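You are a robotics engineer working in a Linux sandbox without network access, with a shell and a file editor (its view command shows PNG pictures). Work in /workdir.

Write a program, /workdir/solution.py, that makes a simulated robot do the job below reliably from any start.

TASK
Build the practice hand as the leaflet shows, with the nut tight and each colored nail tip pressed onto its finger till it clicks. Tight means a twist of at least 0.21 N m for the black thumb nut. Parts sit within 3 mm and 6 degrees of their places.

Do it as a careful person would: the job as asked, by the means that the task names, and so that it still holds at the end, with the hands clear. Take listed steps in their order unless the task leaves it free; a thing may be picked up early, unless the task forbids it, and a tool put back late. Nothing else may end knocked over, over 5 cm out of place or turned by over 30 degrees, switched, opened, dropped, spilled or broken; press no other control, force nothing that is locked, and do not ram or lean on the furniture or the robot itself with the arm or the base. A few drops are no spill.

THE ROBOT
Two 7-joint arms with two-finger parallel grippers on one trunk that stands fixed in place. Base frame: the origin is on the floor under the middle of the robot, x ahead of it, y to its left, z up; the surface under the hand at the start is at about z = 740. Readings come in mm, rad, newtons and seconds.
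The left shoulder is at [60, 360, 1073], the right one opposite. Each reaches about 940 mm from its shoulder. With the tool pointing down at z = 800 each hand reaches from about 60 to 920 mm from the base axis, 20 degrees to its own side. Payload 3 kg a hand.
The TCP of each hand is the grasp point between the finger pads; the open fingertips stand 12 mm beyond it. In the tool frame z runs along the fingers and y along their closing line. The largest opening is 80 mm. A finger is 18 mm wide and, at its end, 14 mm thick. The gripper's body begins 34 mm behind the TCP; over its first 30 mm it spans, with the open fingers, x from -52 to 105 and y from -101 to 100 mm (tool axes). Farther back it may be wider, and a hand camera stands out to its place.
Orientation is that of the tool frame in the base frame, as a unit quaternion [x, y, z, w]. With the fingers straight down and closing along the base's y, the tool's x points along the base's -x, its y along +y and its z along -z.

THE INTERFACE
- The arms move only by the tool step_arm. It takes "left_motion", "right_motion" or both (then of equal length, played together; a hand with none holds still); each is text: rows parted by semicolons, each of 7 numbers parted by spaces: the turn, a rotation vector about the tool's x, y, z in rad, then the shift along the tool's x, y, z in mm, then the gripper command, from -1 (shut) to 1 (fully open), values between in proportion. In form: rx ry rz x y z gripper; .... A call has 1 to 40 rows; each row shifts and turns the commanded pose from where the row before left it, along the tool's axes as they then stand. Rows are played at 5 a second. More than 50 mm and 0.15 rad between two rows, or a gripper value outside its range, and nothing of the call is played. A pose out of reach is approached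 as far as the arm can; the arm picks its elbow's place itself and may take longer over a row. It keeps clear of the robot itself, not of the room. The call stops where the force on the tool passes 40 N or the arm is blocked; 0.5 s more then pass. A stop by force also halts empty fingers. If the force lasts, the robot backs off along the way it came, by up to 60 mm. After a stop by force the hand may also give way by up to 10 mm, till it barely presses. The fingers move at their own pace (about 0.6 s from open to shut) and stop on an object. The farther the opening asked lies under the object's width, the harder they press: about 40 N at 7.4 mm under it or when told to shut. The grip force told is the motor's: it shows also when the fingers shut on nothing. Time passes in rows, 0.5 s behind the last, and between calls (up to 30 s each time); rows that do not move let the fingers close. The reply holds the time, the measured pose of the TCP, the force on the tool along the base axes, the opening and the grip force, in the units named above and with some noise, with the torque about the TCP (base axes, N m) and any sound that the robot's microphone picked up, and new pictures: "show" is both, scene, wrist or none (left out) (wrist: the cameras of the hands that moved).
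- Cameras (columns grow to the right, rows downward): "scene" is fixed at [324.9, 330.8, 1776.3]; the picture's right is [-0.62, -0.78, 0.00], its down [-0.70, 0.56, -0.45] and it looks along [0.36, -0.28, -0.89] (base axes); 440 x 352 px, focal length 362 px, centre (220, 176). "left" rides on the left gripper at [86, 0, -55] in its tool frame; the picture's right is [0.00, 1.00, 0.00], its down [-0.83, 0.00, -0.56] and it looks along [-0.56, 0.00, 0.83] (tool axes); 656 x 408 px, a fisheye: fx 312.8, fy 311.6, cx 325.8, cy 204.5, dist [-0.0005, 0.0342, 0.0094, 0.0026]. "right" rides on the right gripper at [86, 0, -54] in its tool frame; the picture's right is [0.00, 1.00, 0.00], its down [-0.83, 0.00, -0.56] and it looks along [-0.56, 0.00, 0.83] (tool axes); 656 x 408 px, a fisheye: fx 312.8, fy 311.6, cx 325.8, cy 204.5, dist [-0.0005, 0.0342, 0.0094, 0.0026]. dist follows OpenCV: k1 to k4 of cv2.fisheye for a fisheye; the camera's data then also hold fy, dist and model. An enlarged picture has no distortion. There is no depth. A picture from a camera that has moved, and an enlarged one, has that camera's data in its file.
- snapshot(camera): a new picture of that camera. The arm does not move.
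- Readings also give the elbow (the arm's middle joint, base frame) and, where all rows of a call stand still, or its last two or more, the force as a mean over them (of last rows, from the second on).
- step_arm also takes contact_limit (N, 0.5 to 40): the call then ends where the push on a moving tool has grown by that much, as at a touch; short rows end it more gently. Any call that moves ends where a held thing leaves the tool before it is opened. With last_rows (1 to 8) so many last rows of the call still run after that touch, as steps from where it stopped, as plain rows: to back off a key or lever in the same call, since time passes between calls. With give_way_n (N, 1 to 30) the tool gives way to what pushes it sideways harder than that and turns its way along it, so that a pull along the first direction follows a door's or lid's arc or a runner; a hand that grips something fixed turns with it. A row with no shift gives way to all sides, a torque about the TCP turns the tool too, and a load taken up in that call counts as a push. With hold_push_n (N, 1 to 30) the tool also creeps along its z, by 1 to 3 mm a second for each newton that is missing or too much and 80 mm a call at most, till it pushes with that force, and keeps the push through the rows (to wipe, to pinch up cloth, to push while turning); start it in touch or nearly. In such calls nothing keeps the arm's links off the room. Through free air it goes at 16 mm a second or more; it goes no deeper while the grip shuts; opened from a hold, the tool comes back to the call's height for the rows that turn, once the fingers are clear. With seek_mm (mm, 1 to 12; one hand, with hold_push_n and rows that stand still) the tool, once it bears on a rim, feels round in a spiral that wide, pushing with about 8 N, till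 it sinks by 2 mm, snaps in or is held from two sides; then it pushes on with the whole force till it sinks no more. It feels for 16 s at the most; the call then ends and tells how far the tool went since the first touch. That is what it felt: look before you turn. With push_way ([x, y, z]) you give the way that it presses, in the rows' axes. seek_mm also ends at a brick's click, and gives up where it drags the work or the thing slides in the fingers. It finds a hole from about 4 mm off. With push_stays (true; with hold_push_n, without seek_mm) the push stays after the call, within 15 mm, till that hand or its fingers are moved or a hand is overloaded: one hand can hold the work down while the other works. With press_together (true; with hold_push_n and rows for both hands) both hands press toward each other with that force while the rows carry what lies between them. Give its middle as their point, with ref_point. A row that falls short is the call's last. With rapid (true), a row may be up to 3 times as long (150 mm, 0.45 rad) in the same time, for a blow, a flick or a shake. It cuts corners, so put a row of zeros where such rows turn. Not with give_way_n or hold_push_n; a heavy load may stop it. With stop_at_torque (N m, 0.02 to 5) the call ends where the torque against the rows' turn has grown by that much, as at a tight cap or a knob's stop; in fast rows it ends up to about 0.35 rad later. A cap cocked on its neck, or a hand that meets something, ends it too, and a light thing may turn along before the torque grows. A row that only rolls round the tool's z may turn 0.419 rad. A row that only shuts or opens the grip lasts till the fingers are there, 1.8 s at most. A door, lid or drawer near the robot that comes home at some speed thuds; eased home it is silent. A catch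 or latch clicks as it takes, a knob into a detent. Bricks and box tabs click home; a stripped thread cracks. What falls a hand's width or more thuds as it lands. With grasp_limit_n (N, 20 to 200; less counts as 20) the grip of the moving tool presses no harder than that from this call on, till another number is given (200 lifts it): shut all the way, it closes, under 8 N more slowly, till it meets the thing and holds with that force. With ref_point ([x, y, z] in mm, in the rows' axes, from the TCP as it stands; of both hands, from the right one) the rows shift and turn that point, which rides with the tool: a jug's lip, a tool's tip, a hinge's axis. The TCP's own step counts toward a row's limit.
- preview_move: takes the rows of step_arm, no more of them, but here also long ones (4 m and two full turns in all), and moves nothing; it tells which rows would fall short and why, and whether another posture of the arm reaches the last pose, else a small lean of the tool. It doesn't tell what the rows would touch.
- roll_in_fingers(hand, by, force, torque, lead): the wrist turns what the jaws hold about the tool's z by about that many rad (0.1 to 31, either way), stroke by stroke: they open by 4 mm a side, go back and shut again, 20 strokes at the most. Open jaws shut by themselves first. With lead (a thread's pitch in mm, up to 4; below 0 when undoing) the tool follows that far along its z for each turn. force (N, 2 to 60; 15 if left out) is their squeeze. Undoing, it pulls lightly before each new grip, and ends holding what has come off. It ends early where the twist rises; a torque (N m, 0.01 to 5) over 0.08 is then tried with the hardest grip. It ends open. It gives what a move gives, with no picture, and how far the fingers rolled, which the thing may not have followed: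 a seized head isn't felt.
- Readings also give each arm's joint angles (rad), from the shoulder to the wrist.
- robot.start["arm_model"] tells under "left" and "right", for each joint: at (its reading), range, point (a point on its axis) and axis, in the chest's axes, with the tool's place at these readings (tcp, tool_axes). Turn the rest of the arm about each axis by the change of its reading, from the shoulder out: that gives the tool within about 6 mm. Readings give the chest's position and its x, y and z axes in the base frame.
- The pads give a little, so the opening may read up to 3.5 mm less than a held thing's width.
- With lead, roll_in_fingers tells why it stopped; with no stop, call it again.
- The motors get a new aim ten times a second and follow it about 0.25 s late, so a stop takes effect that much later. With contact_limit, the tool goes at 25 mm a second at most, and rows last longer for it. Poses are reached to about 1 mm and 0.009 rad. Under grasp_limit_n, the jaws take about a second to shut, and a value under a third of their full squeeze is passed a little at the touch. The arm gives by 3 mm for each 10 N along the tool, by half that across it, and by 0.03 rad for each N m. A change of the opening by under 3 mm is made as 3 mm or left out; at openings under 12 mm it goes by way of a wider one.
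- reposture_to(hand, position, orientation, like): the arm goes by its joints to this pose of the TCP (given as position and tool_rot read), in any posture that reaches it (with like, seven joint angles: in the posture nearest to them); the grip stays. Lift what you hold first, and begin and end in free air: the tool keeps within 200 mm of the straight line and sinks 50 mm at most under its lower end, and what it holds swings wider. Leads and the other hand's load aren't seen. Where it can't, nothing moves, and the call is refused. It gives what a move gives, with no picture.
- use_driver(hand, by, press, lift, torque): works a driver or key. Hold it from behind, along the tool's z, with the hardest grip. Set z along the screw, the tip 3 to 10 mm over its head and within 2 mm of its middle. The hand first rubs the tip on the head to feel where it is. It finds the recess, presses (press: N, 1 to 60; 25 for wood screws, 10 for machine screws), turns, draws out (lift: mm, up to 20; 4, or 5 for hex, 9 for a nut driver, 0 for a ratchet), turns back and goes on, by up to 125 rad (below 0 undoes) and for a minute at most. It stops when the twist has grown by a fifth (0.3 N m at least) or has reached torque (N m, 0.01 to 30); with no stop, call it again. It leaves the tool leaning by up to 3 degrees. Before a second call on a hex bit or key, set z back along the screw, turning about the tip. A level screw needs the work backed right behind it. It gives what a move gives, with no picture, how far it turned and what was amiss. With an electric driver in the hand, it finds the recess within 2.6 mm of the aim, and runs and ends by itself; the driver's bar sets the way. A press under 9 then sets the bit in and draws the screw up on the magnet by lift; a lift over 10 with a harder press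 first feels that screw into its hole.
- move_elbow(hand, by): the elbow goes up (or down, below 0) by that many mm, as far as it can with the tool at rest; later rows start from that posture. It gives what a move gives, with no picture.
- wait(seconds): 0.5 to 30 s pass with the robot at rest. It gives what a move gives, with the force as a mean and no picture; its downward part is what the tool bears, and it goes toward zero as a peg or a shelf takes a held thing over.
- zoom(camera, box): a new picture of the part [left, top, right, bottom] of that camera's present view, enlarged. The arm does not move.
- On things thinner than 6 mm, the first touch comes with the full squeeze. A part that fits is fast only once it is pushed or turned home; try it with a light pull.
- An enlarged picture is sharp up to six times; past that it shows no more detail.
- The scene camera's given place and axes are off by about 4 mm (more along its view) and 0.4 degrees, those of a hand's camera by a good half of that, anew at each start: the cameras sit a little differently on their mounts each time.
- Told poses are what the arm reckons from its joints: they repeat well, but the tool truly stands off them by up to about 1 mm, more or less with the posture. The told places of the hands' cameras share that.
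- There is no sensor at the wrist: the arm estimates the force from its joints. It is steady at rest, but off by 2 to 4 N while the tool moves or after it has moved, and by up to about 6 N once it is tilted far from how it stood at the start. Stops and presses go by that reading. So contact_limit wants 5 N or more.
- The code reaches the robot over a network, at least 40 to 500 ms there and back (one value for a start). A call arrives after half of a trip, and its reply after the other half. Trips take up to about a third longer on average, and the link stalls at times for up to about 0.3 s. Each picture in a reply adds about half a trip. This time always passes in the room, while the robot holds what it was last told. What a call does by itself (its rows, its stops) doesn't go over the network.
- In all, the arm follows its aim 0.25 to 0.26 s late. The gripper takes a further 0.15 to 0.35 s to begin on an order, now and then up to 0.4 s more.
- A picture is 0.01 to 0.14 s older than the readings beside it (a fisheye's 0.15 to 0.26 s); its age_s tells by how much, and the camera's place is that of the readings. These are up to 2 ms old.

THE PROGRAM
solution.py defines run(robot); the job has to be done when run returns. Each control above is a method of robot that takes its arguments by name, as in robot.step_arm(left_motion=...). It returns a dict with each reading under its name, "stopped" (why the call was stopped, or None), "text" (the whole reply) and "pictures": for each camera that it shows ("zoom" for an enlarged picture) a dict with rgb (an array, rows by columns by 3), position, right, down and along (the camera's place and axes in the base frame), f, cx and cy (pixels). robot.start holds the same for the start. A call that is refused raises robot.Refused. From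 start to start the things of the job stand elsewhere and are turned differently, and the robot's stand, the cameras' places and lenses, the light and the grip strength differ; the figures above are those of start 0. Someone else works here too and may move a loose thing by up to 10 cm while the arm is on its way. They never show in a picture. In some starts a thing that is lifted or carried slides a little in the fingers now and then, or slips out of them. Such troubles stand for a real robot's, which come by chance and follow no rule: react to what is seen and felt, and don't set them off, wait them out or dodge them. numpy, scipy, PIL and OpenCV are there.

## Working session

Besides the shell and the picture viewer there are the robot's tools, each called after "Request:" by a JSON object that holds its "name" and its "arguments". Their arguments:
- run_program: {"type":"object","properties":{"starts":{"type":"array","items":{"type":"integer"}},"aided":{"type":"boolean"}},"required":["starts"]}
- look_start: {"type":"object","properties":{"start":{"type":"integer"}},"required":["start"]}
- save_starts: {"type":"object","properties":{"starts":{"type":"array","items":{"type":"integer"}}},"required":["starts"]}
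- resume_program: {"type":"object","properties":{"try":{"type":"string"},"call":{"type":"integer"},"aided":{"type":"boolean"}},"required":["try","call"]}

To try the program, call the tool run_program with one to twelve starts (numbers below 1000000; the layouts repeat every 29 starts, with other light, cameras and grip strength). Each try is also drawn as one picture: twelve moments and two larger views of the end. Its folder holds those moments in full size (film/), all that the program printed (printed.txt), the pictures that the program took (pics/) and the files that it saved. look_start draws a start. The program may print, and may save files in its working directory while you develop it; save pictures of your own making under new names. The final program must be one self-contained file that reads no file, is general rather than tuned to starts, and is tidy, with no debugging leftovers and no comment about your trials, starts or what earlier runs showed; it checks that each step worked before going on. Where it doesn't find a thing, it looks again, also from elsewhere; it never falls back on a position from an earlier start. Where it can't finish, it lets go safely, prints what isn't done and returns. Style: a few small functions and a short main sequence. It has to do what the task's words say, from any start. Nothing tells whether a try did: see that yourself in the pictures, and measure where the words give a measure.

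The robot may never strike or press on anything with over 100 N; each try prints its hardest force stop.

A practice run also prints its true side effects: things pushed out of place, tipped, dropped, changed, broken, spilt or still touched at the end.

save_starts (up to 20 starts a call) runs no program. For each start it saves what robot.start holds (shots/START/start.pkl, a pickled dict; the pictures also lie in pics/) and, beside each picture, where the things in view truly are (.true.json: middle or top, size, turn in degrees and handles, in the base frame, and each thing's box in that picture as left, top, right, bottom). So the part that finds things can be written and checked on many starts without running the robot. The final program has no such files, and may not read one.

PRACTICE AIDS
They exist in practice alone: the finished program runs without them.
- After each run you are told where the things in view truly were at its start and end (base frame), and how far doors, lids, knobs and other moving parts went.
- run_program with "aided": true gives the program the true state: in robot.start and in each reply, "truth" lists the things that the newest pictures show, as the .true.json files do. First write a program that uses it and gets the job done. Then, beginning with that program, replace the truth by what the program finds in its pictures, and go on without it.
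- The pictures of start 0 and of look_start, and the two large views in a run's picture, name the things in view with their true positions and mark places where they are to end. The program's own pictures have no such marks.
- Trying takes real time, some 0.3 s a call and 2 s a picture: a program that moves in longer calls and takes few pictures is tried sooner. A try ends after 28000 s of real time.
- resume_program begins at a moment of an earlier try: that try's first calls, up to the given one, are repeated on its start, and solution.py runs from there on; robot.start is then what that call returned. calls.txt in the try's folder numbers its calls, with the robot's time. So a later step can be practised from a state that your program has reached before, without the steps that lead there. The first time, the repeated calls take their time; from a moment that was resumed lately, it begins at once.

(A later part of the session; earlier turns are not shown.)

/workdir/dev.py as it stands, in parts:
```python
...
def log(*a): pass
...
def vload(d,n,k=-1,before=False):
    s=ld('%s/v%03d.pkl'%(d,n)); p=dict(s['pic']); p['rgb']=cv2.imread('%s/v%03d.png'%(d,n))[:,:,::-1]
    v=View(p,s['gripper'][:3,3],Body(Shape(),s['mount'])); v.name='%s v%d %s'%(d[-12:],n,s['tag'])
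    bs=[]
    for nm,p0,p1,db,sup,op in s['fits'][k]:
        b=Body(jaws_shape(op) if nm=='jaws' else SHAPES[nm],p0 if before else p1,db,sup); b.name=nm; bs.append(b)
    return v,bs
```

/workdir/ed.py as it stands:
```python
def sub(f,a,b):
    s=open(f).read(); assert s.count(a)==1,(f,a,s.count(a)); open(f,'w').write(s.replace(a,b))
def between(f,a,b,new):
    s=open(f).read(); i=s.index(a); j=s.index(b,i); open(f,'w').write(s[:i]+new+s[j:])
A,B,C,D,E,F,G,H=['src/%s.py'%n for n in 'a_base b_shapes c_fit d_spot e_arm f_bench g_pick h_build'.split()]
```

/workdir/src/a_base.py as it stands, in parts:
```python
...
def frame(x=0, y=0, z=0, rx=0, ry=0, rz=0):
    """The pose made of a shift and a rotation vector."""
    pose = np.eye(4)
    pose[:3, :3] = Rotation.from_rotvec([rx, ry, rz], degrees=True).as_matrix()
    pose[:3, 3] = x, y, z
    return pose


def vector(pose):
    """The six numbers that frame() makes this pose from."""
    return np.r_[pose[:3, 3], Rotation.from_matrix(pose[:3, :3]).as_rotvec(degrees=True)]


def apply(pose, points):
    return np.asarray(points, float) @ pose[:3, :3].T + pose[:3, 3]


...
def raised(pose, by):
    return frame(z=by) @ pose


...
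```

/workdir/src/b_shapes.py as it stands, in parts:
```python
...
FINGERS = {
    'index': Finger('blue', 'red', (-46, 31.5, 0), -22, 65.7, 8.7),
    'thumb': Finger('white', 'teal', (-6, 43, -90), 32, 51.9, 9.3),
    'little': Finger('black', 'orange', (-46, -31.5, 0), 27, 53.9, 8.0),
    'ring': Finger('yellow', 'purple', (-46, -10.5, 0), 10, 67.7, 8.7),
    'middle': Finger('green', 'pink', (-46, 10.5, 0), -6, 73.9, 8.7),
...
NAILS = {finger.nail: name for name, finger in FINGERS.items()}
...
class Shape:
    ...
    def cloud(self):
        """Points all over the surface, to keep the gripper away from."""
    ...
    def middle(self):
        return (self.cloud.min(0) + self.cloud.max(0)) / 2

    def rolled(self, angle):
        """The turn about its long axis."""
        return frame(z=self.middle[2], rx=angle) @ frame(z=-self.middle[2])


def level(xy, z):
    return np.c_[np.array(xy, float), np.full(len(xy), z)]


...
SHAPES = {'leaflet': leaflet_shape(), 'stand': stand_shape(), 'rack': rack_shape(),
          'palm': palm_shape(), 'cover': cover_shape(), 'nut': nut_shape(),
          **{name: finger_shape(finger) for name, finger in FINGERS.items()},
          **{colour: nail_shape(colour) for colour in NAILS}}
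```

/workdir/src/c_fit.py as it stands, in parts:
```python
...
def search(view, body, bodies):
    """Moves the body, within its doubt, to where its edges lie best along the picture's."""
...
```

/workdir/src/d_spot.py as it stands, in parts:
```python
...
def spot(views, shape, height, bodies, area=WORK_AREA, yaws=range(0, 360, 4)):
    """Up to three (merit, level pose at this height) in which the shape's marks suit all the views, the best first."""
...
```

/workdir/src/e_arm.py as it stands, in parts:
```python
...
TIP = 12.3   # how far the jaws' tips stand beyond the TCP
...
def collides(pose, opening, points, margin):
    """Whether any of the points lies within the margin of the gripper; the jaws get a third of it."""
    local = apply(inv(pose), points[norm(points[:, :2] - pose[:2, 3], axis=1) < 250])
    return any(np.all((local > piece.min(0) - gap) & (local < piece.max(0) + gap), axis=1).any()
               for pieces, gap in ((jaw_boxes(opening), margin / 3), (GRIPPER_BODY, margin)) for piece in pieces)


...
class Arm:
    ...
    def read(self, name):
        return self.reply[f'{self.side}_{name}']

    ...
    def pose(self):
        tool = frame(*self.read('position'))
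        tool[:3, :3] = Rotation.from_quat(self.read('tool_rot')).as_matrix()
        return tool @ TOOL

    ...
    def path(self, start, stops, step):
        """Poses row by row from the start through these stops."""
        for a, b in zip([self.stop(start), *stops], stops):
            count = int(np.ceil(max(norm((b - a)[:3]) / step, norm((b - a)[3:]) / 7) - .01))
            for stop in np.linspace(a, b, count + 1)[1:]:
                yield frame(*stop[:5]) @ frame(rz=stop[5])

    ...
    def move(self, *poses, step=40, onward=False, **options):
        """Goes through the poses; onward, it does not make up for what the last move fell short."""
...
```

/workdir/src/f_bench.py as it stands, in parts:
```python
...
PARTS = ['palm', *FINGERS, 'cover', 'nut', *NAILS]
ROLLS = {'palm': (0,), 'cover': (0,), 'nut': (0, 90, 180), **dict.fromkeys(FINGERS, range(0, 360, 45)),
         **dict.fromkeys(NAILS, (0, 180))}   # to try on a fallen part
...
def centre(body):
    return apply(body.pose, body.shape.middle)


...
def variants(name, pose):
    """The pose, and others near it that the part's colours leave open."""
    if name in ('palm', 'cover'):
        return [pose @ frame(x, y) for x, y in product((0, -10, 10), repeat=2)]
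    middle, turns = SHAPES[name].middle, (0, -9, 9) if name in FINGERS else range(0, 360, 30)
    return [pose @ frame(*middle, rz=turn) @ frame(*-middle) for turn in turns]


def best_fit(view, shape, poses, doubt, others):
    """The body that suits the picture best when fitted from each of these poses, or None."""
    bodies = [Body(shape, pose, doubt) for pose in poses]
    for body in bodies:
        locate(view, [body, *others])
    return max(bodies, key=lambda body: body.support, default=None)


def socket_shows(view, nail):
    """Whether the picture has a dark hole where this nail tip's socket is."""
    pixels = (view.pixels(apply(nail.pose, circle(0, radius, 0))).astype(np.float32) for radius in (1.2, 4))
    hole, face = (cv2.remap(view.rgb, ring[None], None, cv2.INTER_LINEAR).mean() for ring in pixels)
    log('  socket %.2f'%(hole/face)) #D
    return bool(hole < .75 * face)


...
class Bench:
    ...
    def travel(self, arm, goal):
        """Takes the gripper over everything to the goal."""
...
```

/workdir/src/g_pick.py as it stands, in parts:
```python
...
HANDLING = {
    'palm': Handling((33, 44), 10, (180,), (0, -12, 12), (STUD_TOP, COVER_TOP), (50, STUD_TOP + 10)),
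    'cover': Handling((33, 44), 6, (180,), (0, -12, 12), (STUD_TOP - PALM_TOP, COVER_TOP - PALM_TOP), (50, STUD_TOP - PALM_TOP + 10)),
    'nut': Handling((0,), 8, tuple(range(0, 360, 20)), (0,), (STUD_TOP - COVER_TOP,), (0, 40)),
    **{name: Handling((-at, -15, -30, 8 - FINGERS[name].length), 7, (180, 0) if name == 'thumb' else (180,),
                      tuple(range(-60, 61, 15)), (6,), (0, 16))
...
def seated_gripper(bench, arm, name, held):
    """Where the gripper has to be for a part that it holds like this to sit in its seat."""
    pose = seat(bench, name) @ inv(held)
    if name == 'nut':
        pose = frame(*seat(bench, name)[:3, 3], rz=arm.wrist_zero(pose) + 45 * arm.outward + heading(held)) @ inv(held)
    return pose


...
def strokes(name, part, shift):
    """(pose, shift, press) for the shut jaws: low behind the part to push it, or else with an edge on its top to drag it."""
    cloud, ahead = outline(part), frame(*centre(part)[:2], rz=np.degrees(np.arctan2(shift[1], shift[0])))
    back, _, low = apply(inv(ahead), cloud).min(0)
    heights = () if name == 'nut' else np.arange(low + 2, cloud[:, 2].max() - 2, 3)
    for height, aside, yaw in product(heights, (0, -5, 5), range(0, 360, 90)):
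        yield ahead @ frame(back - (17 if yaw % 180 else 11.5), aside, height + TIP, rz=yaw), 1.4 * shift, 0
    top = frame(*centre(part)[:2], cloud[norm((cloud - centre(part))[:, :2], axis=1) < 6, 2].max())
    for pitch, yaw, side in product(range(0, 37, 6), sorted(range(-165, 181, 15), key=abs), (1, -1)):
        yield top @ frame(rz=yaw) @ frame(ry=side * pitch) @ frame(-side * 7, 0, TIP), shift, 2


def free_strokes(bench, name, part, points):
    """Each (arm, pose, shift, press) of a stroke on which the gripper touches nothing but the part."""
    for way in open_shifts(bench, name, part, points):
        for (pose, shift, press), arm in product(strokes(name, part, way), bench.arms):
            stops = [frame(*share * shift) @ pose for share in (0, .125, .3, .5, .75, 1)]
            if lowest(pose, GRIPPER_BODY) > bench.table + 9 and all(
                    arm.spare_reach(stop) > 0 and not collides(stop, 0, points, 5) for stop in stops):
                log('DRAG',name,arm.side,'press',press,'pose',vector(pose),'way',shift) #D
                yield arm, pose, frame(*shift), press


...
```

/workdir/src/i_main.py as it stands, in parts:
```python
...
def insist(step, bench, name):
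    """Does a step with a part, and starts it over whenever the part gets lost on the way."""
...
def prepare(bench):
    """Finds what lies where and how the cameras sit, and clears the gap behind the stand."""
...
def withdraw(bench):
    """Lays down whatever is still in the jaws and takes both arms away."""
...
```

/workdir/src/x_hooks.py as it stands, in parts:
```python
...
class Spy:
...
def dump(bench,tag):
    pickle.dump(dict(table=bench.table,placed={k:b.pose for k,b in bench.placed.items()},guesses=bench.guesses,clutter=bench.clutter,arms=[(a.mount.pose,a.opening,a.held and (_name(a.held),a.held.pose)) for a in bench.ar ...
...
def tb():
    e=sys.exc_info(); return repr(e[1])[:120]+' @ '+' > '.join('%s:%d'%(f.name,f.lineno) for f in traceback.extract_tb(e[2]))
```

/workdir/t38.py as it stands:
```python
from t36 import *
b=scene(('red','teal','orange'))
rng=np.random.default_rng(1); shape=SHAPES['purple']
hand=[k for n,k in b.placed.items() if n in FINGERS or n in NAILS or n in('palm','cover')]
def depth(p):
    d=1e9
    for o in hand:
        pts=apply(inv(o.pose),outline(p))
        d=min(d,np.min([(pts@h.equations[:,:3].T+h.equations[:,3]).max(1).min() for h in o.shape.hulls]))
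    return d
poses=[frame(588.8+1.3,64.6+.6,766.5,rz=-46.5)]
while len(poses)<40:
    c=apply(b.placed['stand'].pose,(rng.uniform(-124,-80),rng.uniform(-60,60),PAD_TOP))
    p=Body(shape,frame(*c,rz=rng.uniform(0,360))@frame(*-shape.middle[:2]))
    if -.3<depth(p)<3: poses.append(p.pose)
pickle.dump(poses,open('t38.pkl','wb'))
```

View /workdir/v/m10.png

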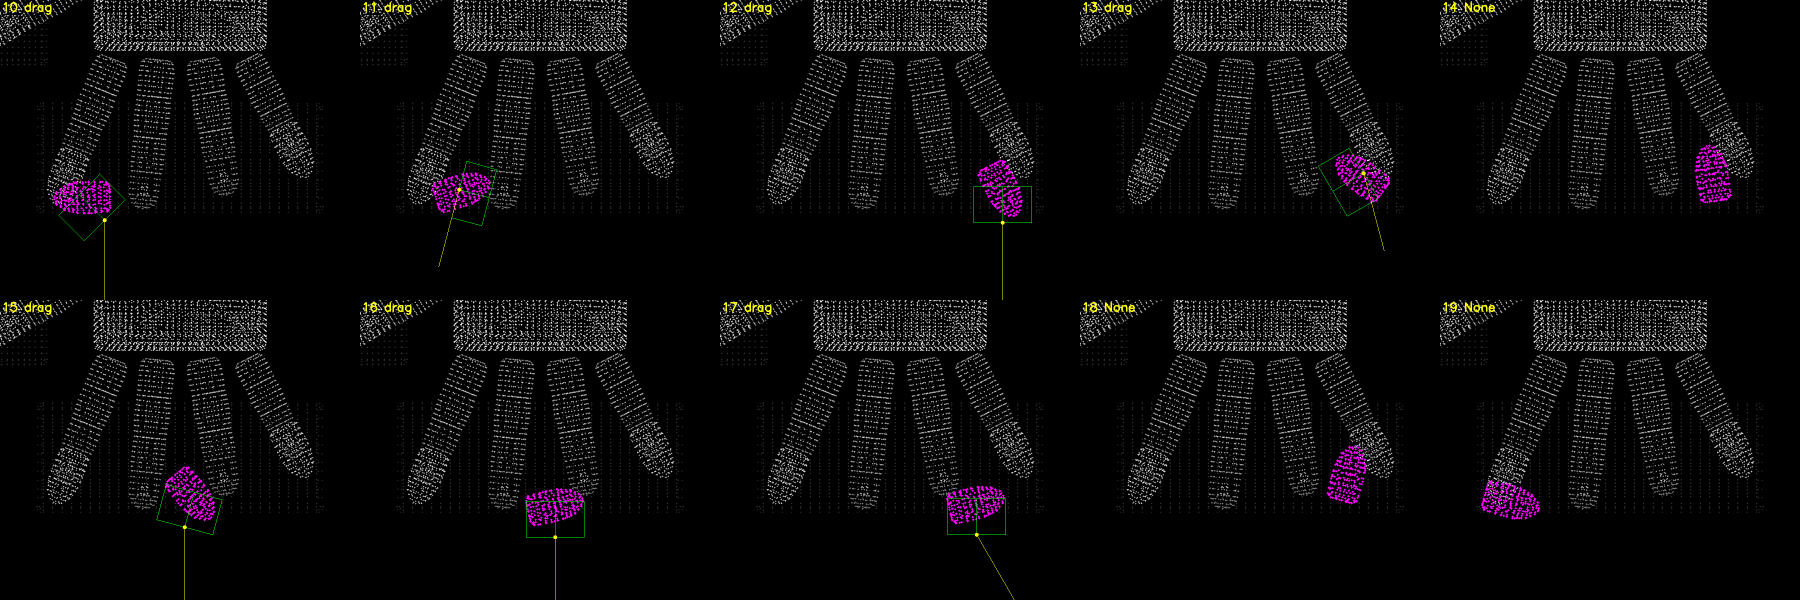

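```bash
cd /workdir && python3 - <<'E'
from ed import *
sub(G,'''    """(pose, shift, press) for the shut jaws: low behind the part to push it, or else with an edge on its top to drag it."""''',
'''    """(pose, shift, press) for the shut jaws: low behind the part to push it, or else with an edge or corner on top to drag it."""''')
between(G,"    top = frame(*centre(part)[:2], cloud[norm(","\n\ndef free_strokes",'''    spots = apply(part.pose, part.shape.middle + np.outer((0, -8, 8), (1, 0, 0)))
    tops = [frame(*spot[:2], cloud[norm((cloud - spot)[:, :2], axis=1) < 6, 2].max()) for spot in spots]
    corners, yaws = ((0, 0), (12, 0), (-12, 0), (12, 20), (-12, -20)), sorted(range(-165, 181, 15), key=abs)
    for (aside, lean), top, pitch, yaw, side in product(corners, tops, range(0, 37, 9), yaws, (1, -1)):
        yield top @ frame(rz=yaw) @ frame(rx=lean) @ frame(ry=side * pitch) @ frame(-side * 7, aside, TIP), shift, 2
''')
sub(E,'''    local = apply(inv(pose), points[norm(points[:, :2] - pose[:2, 3], axis=1) < 250])
''','''    local = apply(inv(pose), points)
    local = local[local[:, 2] > -TIP - margin]
''')
E
grep -n "def free_strokes" -A12 src/g_pick.py; grep -n "def fit_any_way_up" -A16 src/f_bench.py
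export OMP_NUM_THREADS=1 OPENBLAS_NUM_THREADS=1; timeout 560 python3 t39.py 0 10 > s1.txt 2>&1 & timeout 560 python3 t39.py 10 20; wait; cat s1.txt
```

```text
286:def free_strokes(bench, name, part, points):
287-    """Each (arm, pose, shift, press) of a stroke on which the gripper touches nothing but the part."""
288-    for way in open_shifts(bench, name, part, points):
289-        for (pose, shift, press), arm in product(strokes(name, part, way), bench.arms):
290-            stops = [frame(*share * shift) @ pose for share in (0, .125, .3, .5, .75, 1)]
291-            if lowest(pose, GRIPPER_BODY) > bench.table + 9 and all(
292-                    arm.spare_reach(stop) > 0 and not collides(stop, 0, points, 5) for stop in stops):
293-                log('DRAG',name,arm.side,'press',press,'pose',vector(pose),'way',shift) #D
294-                yield arm, pose, frame(*shift), press
295-
296-
297-def draw_out(bench, name, part, points):
298-    """Pushes or drags a part into the open that the jaws cannot take as it lies."""
52:def fit_any_way_up(view, name, pose, others):
53-    """The part near this pose, however it has rolled; one that seems nearly level is taken to be level."""
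54-    shape, doubt = SHAPES[name], (2.5, 2.5, 2.5, 10, 6, 8 if name in NAILS else 4)
55-    fits = [best_fit(view, shape, [start @ shape.rolled(roll) for start in variants(name, pose)], doubt, others)
56-            for roll in ROLLS[name]]
57-    fits = [best_fit(view, shape, [part.pose], (1, 1, 2.5, 8, 3, 2), others) for part in fits]
58-    part = fits[socket_shows(view, fits[1])] if name in NAILS else max(fits, key=lambda part: part.support)
59-    tilt = np.degrees(np.cross(part.pose[:3, 2], (0, 0, np.sign(part.pose[2, 2]))))
60-    if norm(tilt) > (14 if name in NAILS else 4):
61-        return part
62-    flat = best_fit(view, shape, [frame(*centre(part), *tilt) @ frame(*-centre(part)) @ part.pose], (1, 1, 2.5, .01, .01, 2), others)
63-    return flat if flat.support > part.support - .12 else part
64-
65-
66-def triangulate(part, first, second, twin, floors, table):
67-    """Settles how far the part lies from the first view by its twin in the second; close over a floor, it lies on that."""
68-    eye, other_eye = first.camera[:3, 3], second.camera[:3, 3]
10 (array([566.2 , 154.04, 786.37,   0.  ,   0.  ,  45.  ]), array([-40.,   0.]), 2) 2s
11 (array([570.5 , 149.54, 786.45,   0.  ,   0.  ,  75.  ]), array([-38.64,  10.35]), 2) 4s
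12 (array([567.73,  58.51, 786.37,   0.  ,   0.  ,   0.  ]), array([-40.,   0.]), 2) 2s
13 (array([570.58,  53.47, 786.45,   0.  ,   0.  ,   0.  ]), array([-40.,   0.]), 2) 4s
14 (array([568.45,  62.81, 786.45,   0.  ,   0.  ,   0.  ]), array([-40.,   0.]), 2) 5s
15 (array([565.1 , 105.27, 786.37,   0.  ,   0.  , -15.  ]), array([-40.,   0.]), 2) 3s
16 (array([560.32, 102.26, 786.37,   0.  ,   0.  ,   0.  ]), array([-40.,   0.]), 2) 2s
17 (array([561.5 ,  71.72, 786.37,   0.  ,   0.  ,   0.  ]), array([-34.64, -20.  ]), 2) 2s
18 (array([575.38,  68.39, 788.29,  17.65,  23.  , -73.52]), array([-38.64, -10.35]), 2) 5s
19 (array([560.21, 154.57, 786.2 ,   0.  ,   0.  ,  15.  ]), array([-40.,   0.]), 2) 3s
0 (array([571.76,  69.84, 786.37,   0.  ,   0.  ,  60.  ]), array([-38.64, -10.35]), 2) 4s
1 (array([572.14, 106.43, 787.76, -11.78, -15.35, -74.34]), array([-40.,   0.]), 2) 3s
2 (array([563.79, 108.48, 786.37,   0.  ,   0.  ,  45.  ]), array([-34.64, -20.  ]), 2) 3s
3 (array([568.42,  59.79, 786.37,   0.  ,   0.  ,   0.  ]), array([-40.,   0.]), 2) 2s
4 grasp 0s
5 (array([572.44, 105.45, 788.2 , -10.6 , -25.59, -44.15]), array([-38.64, -10.35]), 2) 4s
6 (array([571.24,  52.66, 786.45,   0.  ,   0.  , -15.  ]), array([-40.,   0.]), 2) 4s
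7 (array([570.82, 109.18, 788.29,  17.65, -23.  ,  73.52]), array([-40.,   0.]), 2) 7s
8 (array([575.85, 107.89, 788.2 ,  17.65, -23.  ,  73.52]), array([-40.,   0.]), 2) 3s
9 (array([567.01, 104.41, 786.37,   0.  ,   0.  , -30.  ]), array([-38.64,  10.35]), 2) 2s
```

```bash
cd /workdir && python3 - <<'E'
s=open('t38.py').read()
s=s.replace("rng.uniform(-124,-80)","rng.uniform(-112,-80)").replace("len(poses)<40","len(poses)<20").replace("poses=[frame(588.8+1.3,64.6+.6,766.5,rz=-46.5)]","poses=[]").replace("-.3<depth(p)<3","-.5<depth(p)<1")
open('t38.py','w').write(s)
E
export OMP_NUM_THREADS=1 OPENBLAS_NUM_THREADS=1; time python3 t38.py; timeout 500 python3 t39.py 0 10 > s1.txt 2>&1 & timeout 500 python3 t39.py 10 20; wait; cat s1.txt; python3 -c "
import cv2,numpy as np; cv2.imwrite('v/m.png',np.vstack([cv2.imread('v/m0.png'),cv2.imread('v/m10.png')]))"
```

```text
10 (array([571.58,  61.1 , 786.37,   0.  ,   0.  , 120.  ]), array([-40.,   0.]), 2) 5s
11 (array([576.08,  62.65, 786.2 ,   0.  ,   0.  , -30.  ]), array([-34.64, -20.  ]), 2) 3s
12 (array([564.73, 109.58, 786.2 ,   0.  ,   0.  ,  45.  ]), array([-40.,   0.]), 2) 5s
13 (array([594.15,  73.68, 791.03,  27.16,   5.74, -55.74]), array([-38.64, -10.35]), 2) 11s
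14 (array([578.9 ,  65.21, 788.29,  14.13,  24.47, -58.84]), array([-38.64, -10.35]), 2) 5s
15 (array([577.  ,  68.45, 788.2 ,  24.68, -18.94, 102.81]), array([-38.64, -10.35]), 2) 5s
16 (array([573.44, 147.21, 787.97, -23.51,  30.64,  72.37]), array([-38.64,  10.35]), 2) 6s
17 (array([572.44, 103.78, 788.04,  10.6 ,  25.59, -44.15]), array([-38.64, -10.35]), 2) 4s
18 (array([574.47, 150.1 , 788.29, -17.65,  23.  ,  73.52]), array([-38.64,  10.35]), 2) 6s
19 (array([569.96,  68.98, 786.2 ,   0.  ,   0.  ,  30.  ]), array([-38.64, -10.35]), 2) 3s
0 (array([567.14, 110.87, 787.14,  -4.71,   8.16,  59.87]), array([-40.,   0.]), 2) 6s
1 (array([572.42, 147.9 , 787.14,   5.89,  -7.68,  74.84]), array([-38.64,  10.35]), 2) 6s
2 (array([575.46, 102.  , 788.04,  10.6 ,  25.59, -44.15]), array([-40.,   0.]), 2) 4s
3 (array([583.88, 110.46, 791.54,  28.93, -17.52,  39.01]), array([-40.,   0.]), 2) 11s
4 (array([572.54,  68.6 , 786.2 ,   0.  ,   0.  ,  45.  ]), array([-38.64, -10.35]), 2) 3s
5 (array([600.31,  73.25, 791.54,  33.86,   9.84, -68.08]), array([-38.64, -10.35]), 2) 22s
6 (array([572.06,  62.34, 786.45,   0.  ,   0.  , -15.  ]), array([-40.,   0.]), 2) 3s
7 None 138s
8 (array([573.03,  63.77, 786.45,   0.  ,   0.  , -15.  ]), array([-34.64, -20.  ]), 2) 4s
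9 (array([581.19,  69.04, 788.2 ,  24.68, -18.94, 102.81]), array([-38.64, -10.35]), 2) 5s
real	0m3.821s
user	0m2.369s
sys	0m1.387s
```

View /workdir/v/m.png

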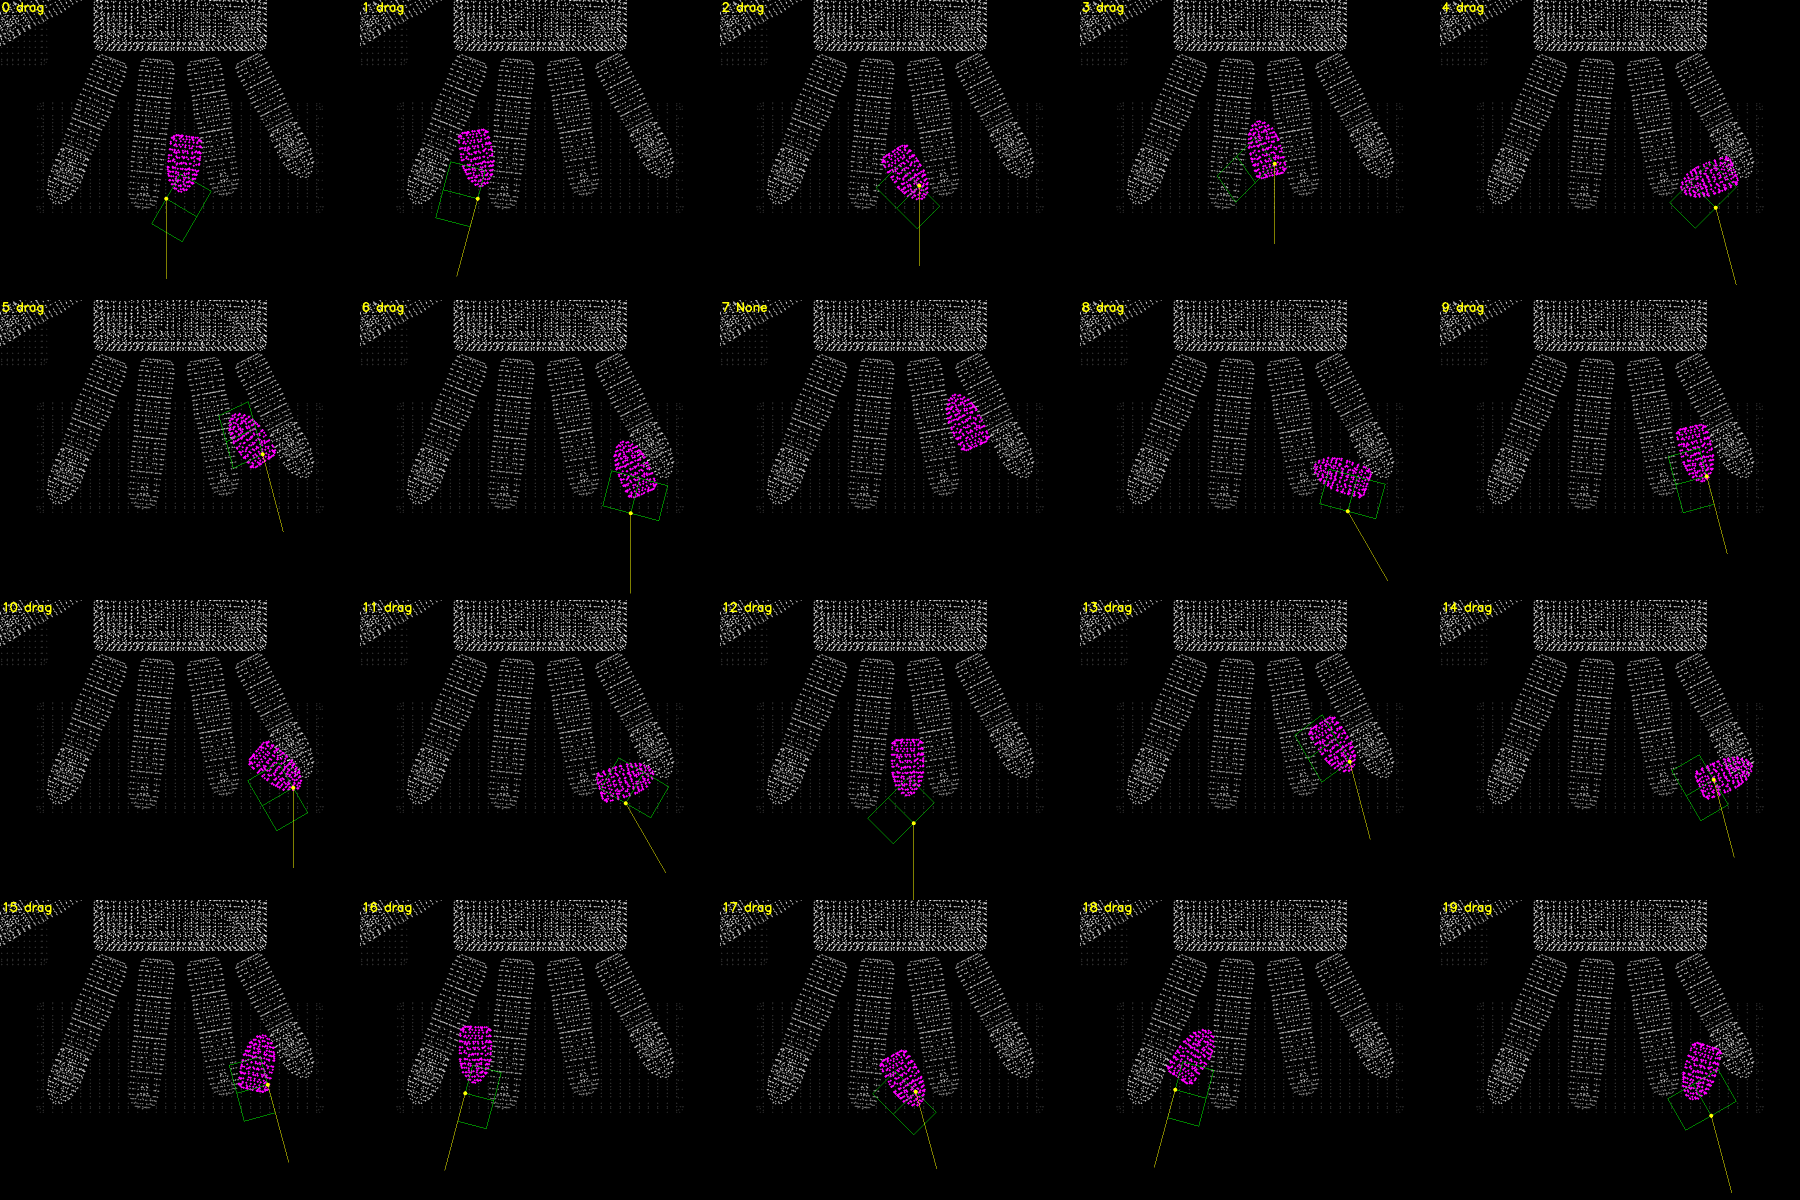

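```bash
cd /workdir && python3 - <<'E'
from ed import *
sub(G,'''    tops = [frame(*spot[:2], cloud[norm((cloud - spot)[:, :2], axis=1) < 6, 2].max()) for spot in spots]
''','''    tops = [frame(*spot[:2], cloud[KDTree(cloud[:, :2]).query(spot[:2], 12)[1], 2].max()) for spot in spots]
''')
sub(B,'''    def rolled(self, angle):
        """The turn about its long axis."""
        return frame(z=self.middle[2], rx=angle) @ frame(z=-self.middle[2])
''','''    def rolled(self, angle):
        """The turn about its long axis."""
        return frame(z=self.middle[2], rx=angle) @ frame(z=-self.middle[2])

    def turned(self, **turn):
        """A turn about its middle."""
        return frame(*self.middle, **turn) @ frame(*-self.middle)
''')
sub(F,'''    middle, turns = SHAPES[name].middle, (0, -9, 9) if name in FINGERS else range(0, 360, 30)
    return [pose @ frame(*middle, rz=turn) @ frame(*-middle) for turn in turns]
''','''    return [pose @ SHAPES[name].turned(rz=turn) for turn in ((0, -9, 9) if name in FINGERS else range(0, 360, 30))]
''')
between(F,"def fit_any_way_up(","    tilt = np.degrees(np.cross(",'''def fit_lying(view, name, pose, roll, slant, others):
    """The part near this level pose, if it lies about so rolled and slanted."""
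    shape, doubt = SHAPES[name], (2.5, 2.5, 2.5, 10, 6, 8 if name in NAILS else 4)
    starts = [start @ shape.turned(ry=slant) @ shape.rolled(roll) for start in variants(name, pose)]
    return best_fit(view, shape, [best_fit(view, shape, starts, doubt, others).pose], (1, 1, 2.5, 8, 3, 2), others)


def fit_any_way_up(view, name, pose, others):
    """The part near this pose, however it has rolled or leans; one that seems nearly level is taken to be level."""
    fits = {roll: fit_lying(view, name, pose, roll, 0, others) for roll in ROLLS[name]}
    roll = 180 * socket_shows(view, fits[180]) if name in NAILS else max(fits, key=lambda roll: fits[roll].support)
    shape, part = SHAPES[name], fits[roll]
    for slant in (25, -25):
        if part.support < .93:
            rival = fit_lying(view, name, pose, roll, slant, others)
            part = rival if rival.support > max(part.support + .06, .85) else part
''')
E
cat > t40.py <<'E'
# slanted fit against recorded examine pictures: does it change fits that were right?
from dev import *
import re
jobs=[]
for d in sorted(glob.glob('runs/03[0-7]_start*'))+sorted(glob.glob('runs/040_start*')):
    if not os.path.exists(d+'/log.txt'): continue
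    L=open(d+'/log.txt').read().split('\n')
    for i,l in enumerate(L):
        m=re.search(r'EXAMINE (\w+) \[(.*?)\] sup (\S+)',l)
        if m and float(m[3])<.93:
            vs=[int(x) for k in L[max(0,i-14):i] for x in re.findall(r'best v(\d+)',k)]
            vs=sorted(set(vs))
            if len(vs)>=2: jobs.append((d,m[1],np.array(m[2].split(),float),float(m[3]),vs[-2]))
print(len(jobs))
rng=np.random.default_rng(0); jobs=[jobs[k] for k in rng.permutation(len(jobs))][int(sys.argv[1])::2]
t0=time.time()
for d,name,vec,sup,n in jobs:
    if time.time()-t0>480: break
    v,bs=vload(d,n); old=bs[0]
    if old.name!=name: continue
    sh=SHAPES[name]; c=centre(old); yaw=np.degrees(np.arctan2(old.pose[1,0],old.pose[0,0]))
    g=frame(*c,rz=yaw)@frame(*-sh.middle)
    calls=[]; _fl=fit_lying
    def fl(view,name,pose,roll,slant,others):
        p=_fl(view,name,pose,roll,slant,others); calls.append((roll,slant,p.support)); return p
    fit_lying=fl; p=fit_any_way_up(v,name,g,bs[1:]); fit_lying=_fl
    diff=vector(inv(old.pose)@p.pose)
    print(d[5:],n,name,'old %.2f new %.2f'%(old.support,p.support),'tilt %.0f -> %.0f'%tuple(np.degrees(np.arccos(np.clip(q.pose[2,2],-1,1))) for q in (old,p)),'moved %.1f'%norm(centre(p)-c),'level %.2f'%max(s for r,sl,s in calls if not sl),[(sl,round(float(s),2)) for r,sl,s in calls if sl],flush=True)
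E
export OMP_NUM_THREADS=1 OPENBLAS_NUM_THREADS=1; timeout 560 python3 t40.py 0 > s1.txt 2>&1 & timeout 560 python3 t40.py 1; wait; cat s1.txt
```

```text
113
113
Traceback (most recent call last):
  File "/workdir/t40.py", line 28, in <module>
    print(d[5:],n,name,'old %.2f new %.2f'%(old.support,p.support),'tilt %.0f -> %.0f'%tuple(np.degrees(np.arccos(np.clip(q.pose[2,2],-1,1))) for q in (old,p)),'moved %.1f'%norm(centre(p)-c),'level %.2f'%max(s for r,sl,s in calls if not sl),[(sl,round(float(s),2)) for r,sl,s in calls if sl],flush=True)
                                                                                                                                                                                                            ~~~^^^^^^^^^^^^^^^^^^^^^^^^^^^^^^^^^
ValueError: max() iterable argument is empty
Traceback (most recent call last):
  File "/workdir/t40.py", line 28, in <module>
    print(d[5:],n,name,'old %.2f new %.2f'%(old.support,p.support),'tilt %.0f -> %.0f'%tuple(np.degrees(np.arccos(np.clip(q.pose[2,2],-1,1))) for q in (old,p)),'moved %.1f'%norm(centre(p)-c),'level %.2f'%max(s for r,sl,s in calls if not sl),[(sl,round(float(s),2)) for r,sl,s in calls if sl],flush=True)
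                                                                                                                                                                                                            ~~~^^^^^^^^^^^^^^^^^^^^^^^^^^^^^^^^^
ValueError: max() iterable argument is empty
```

```bash
cd /workdir && sed -i 's/^import re$/import re, dev/; s/fit_lying=fl; p=fit_any_way_up(v,name,g,bs\[1:\]); fit_lying=_fl/dev.fit_lying=fl; p=fit_any_way_up(v,name,g,bs[1:]); dev.fit_lying=_fl/; s/>480/>300/' t40.py; export OMP_NUM_THREADS=1 OPENBLAS_NUM_THREADS=1; timeout 560 python3 t40.py 0 > s1.txt 2>&1 & timeout 560 python3 t40.py 1; wait; cat s1.txt
```

```text
113
030_start14 15 nut old 0.30 new 0.35 tilt 19 -> 65 moved 11.6 level 0.35 [(25, 0.29), (-25, 0.38)]
032_start13 27 teal old 0.92 new 0.94 tilt 0 -> 0 moved 0.9 level 0.98 []
032_start9 28 red old 0.74 new 0.91 tilt 0 -> 12 moved 1.8 level 0.91 [(25, 0.94), (-25, 0.94)]
031_start38 104 nut old 0.25 new 0.61 tilt 173 -> 81 moved 1.7 level 0.61 [(25, 0.63), (-25, 0.62)]
030_start2 167 cover old 0.20 new 0.24 tilt 16 -> 28 moved 5.2 level 0.24 [(25, 0.25), (-25, 0.28)]
036_start43 43 ring old 0.52 new 0.88 tilt 34 -> 90 moved 3.4 level 0.88 [(25, 0.62), (-25, 0.66)]
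033_start1 30 red old 0.68 new 0.93 tilt 0 -> 12 moved 0.1 level 0.93 []
037_start102 33 thumb old 0.90 new 0.91 tilt 0 -> 0 moved 0.0 level 0.91 [(25, 0.53), (-25, 0.54)]
030_start2 87 cover old 0.25 new 0.49 tilt 13 -> 0 moved 12.2 level 0.49 [(25, 0.34), (-25, 0.23)]
032_start3 74 orange old 0.92 new 0.91 tilt 156 -> 156 moved 0.2 level 0.91 [(25, 0.48), (-25, 0.91)]
031_start31 70 cover old 0.88 new 0.88 tilt 0 -> 0 moved 0.0 level 0.89 [(25, 0.89), (-25, 0.89)]
033_start13 48 teal old 0.84 new 0.99 tilt 0 -> 147 moved 4.2 level 0.83 [(25, 0.73), (-25, 0.99)]
033_start1 28 red old 0.67 new 0.90 tilt 0 -> 13 moved 0.8 level 0.90 [(25, 0.88), (-25, 0.93)]
030_start9 68 cover old 0.40 new 0.29 tilt 25 -> 27 moved 14.6 level 0.29 [(25, 0.45), (-25, 0.28)]
036_start43 136 purple old 0.65 new 0.89 tilt 0 -> 6 moved 9.2 level 0.89 [(25, 0.81), (-25, 0.79)]
033_start1 24 red old 0.68 new 0.91 tilt 0 -> 13 moved 1.4 level 0.91 [(25, 0.88), (-25, 0.93)]
033_start1 26 red old 0.67 new 0.88 tilt 0 -> 14 moved 0.6 level 0.88 [(25, 0.69), (-25, 0.93)]
031_start29 96 nut old 0.16 new 0.47 tilt 161 -> 79 moved 2.2 level 0.47 [(25, 0.45), (-25, 0.14)]
031_start36 100 nut old 0.16 new 0.55 tilt 163 -> 115 moved 11.3 level 0.55 [(25, 0.44), (-25, 0.55)]
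031_start40 107 nut old 0.64 new 0.85 tilt 172 -> 84 moved 6.0 level 0.85 [(25, 0.69), (-25, 0.68)]
032_start13 64 orange old 0.83 new 0.84 tilt 0 -> 0 moved 0.6 level 0.93 [(25, 0.93), (-25, 0.93)]
033_start1 62 teal old 0.46 new 0.59 tilt 0 -> 0 moved 8.6 level 0.53 [(25, 0.55), (-25, 0.7)]
030_start2 142 cover old 0.20 new 0.22 tilt 14 -> 12 moved 17.4 level 0.22 [(25, 0.15), (-25, 0.25)]
030_start12 63 nut old 0.21 new 0.48 tilt 18 -> 70 moved 8.6 level 0.48 [(25, 0.49), (-25, 0.55)]
032_start9 40 red old 0.88 new 0.87 tilt 0 -> 0 moved 0.2 level 0.90 [(25, 0.94), (-25, 0.88)]
031_start38 86 cover old 0.85 new 0.85 tilt 10 -> 10 moved 0.0 level 0.85 [(25, 0.85), (-25, 0.85)]
032_start9 52 red old 0.86 new 0.86 tilt 0 -> 0 moved 0.2 level 0.93 [(25, 0.94), (-25, 0.82)]
033_start1 18 red old 0.86 new 0.85 tilt 162 -> 0 moved 4.5 level 0.95 []
030_start14 66 cover old 0.91 new 0.91 tilt 0 -> 0 moved 0.1 level 0.91 [(25, 0.91), (-25, 0.91)]
030_start10 87 nut old 0.25 new 0.61 tilt 9 -> 72 moved 9.7 level 0.61 [(25, 0.65), (-25, 0.64)]
031_start40 107 nut old 0.64 new 0.85 tilt 172 -> 84 moved 6.0 level 0.85 [(25, 0.69), (-25, 0.68)]
032_start9 54 red old 0.83 new 0.84 tilt 0 -> 0 moved 0.8 level 0.95 []
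113
030_start9 73 cover old 0.86 new 0.87 tilt 9 -> 9 moved 0.0 level 0.87 [(25, 0.87), (-25, 0.64)]
031_start36 88 nut old 0.11 new 0.54 tilt 151 -> 90 moved 8.0 level 0.54 [(25, 0.54), (-25, 0.54)]
030_start2 128 cover old 0.17 new 0.17 tilt 21 -> 22 moved 7.9 level 0.17 [(25, 0.24), (-25, 0.16)]
036_start43 148 purple old 0.74 new 0.88 tilt 167 -> 0 moved 6.2 level 0.97 []
032_start9 30 red old 0.71 new 0.88 tilt 0 -> 13 moved 1.4 level 0.88 [(25, 0.8), (-25, 0.93)]
033_start1 20 red old 0.69 new 0.94 tilt 0 -> 19 moved 2.2 level 0.88 [(25, 0.9), (-25, 0.94)]
030_start2 147 cover old 0.15 new 0.16 tilt 21 -> 12 moved 20.6 level 0.16 [(25, 0.18), (-25, 0.26)]
031_start36 67 cover old 0.36 new 0.36 tilt 17 -> 25 moved 12.0 level 0.36 [(25, 0.39), (-25, 0.42)]
040_start66 51 middle old 0.32 new 0.90 tilt 64 -> 90 moved 2.1 level 0.90 [(25, 0.5), (-25, 0.49)]
031_start36 88 nut old 0.11 new 0.54 tilt 151 -> 90 moved 8.0 level 0.54 [(25, 0.54), (-25, 0.54)]
030_start2 96 cover old 0.29 new 0.31 tilt 8 -> 0 moved 5.9 level 0.29 [(25, 0.3), (-25, 0.26)]
030_start19 78 cover old 0.33 new 0.37 tilt 12 -> 4 moved 5.9 level 0.37 [(25, 0.4), (-25, 0.35)]
030_start19 108 orange old 1.00 new 1.00 tilt 0 -> 0 moved 1.3 level 1.00 []
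036_start43 164 purple old 0.89 new 0.88 tilt 0 -> 0 moved 3.0 level 0.99 []
030_start2 162 cover old 0.18 new 0.30 tilt 13 -> 7 moved 11.9 level 0.30 [(25, 0.22), (-25, 0.33)]
032_start13 31 teal old 0.90 new 0.97 tilt 0 -> 0 moved 1.5 level 0.96 []
031_start40 114 nut old 0.20 new 0.59 tilt 152 -> 116 moved 5.1 level 0.59 [(25, 0.58), (-25, 0.57)]
030_start14 7 nut old 0.73 new 0.81 tilt 0 -> 0 moved 2.7 level 0.79 [(25, 0.78), (-25, 0.76)]
032_start9 75 teal old 0.91 new 0.93 tilt 0 -> 0 moved 0.8 level 0.97 []
031_start40 83 cover old 0.14 new 0.26 tilt 41 -> 5 moved 14.8 level 0.26 [(25, 0.24), (-25, 0.51)]
032_start13 56 orange old 0.84 new 0.95 tilt 0 -> 8 moved 1.2 level 0.95 []
033_start1 57 teal old 0.45 new 0.86 tilt 34 -> 42 moved 3.5 level 0.63 [(25, 0.71), (-25, 0.86)]
031_start38 84 cover old 0.77 new 0.76 tilt 16 -> 16 moved 0.0 level 0.76 [(25, 0.76), (-25, 0.75)]
031_start32 80 nut old 0.29 new 0.58 tilt 154 -> 117 moved 8.5 level 0.58 [(25, 0.55), (-25, 0.39)]
031_start36 80 nut old 0.29 new 0.63 tilt 168 -> 109 moved 1.6 level 0.63 [(25, 0.62), (-25, 0.63)]
032_start6 71 orange old 0.24 new 0.30 tilt 174 -> 0 moved 9.2 level 0.33 [(25, 0.29), (-25, 0.37)]
030_start2 152 cover old 0.20 new 0.35 tilt 9 -> 0 moved 16.6 level 0.36 [(25, 0.26), (-25, 0.33)]
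031_start31 94 nut old 0.25 new 0.49 tilt 169 -> 98 moved 8.8 level 0.49 [(25, 0.5), (-25, 0.48)]
030_start2 157 cover old 0.16 new 0.27 tilt 15 -> 0 moved 13.5 level 0.27 [(25, 0.22), (-25, 0.22)]
030_start12 69 nut old 0.61 new 0.65 tilt 10 -> 101 moved 10.3 level 0.65 [(25, 0.67), (-25, 0.61)]
```

```bash
cd /workdir && cat > src/y_exp3.py <<'E'
# dev only: lets each nail tip fall once near its seat, to practise the recovery
_line_up=line_up; _RNG=[None]; _HAD={}
def line_up(bench,arm,name):
    if _RNG[0] is None: _RNG[0]=np.random.default_rng(int(abs(arm.robot.start['left_position'][0]+arm.robot.start['right_position'][1])*10)+int(arm.robot.start['pictures']['scene']['rgb'].sum()%1000))
    r=_RNG[0]
    if name in NAILS and name not in _HAD:
        _HAD[name]=1
        if name!='teal' or r.random()<.3:
            hover=raised(seated_gripper(bench,arm,name,arm.held.pose),HANDLING[name].hover[1])
            bench.travel(arm,hover)
            off=frame(r.uniform(-14,8),r.uniform(-15,15),r.uniform(0,6),rz=r.uniform(-25,25))
            arm.move(hover@off,step=10)
            log('INJECT',name,vector(off),vector(arm.pose@arm.held.pose))
            arm.opening=arm.read('width')+r.uniform(3,14)
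            arm.move(*(hover@off@frame(r.uniform(-3,3),r.uniform(-3,3)) for _ in range(4)),step=4)
    return _line_up(bench,arm,name)
def run(robot):
    bench=Bench(Spy(robot))
    try:
        prepare(bench)
        for name in PARTS:
            try: insist(build_in,bench,name); dump(bench,name)
            except Failed:
                log('EXC',tb()); print('FAILED',name,tb())
                if name not in NAILS: break
                withdraw(bench)
    except Exception: log('CRASH',tb()); raise
    finally: withdraw(bench)
E
cat mk.sh; ./mk.sh src/x_hooks.py src/y_exp3.py
```

```text
#!/bin/bash
# mk.sh [extra files]: build solution.py
cat src/[a-w]_*.py "$@" > solution.py; python3 -c "import ast;ast.parse(open('solution.py').read())"
```

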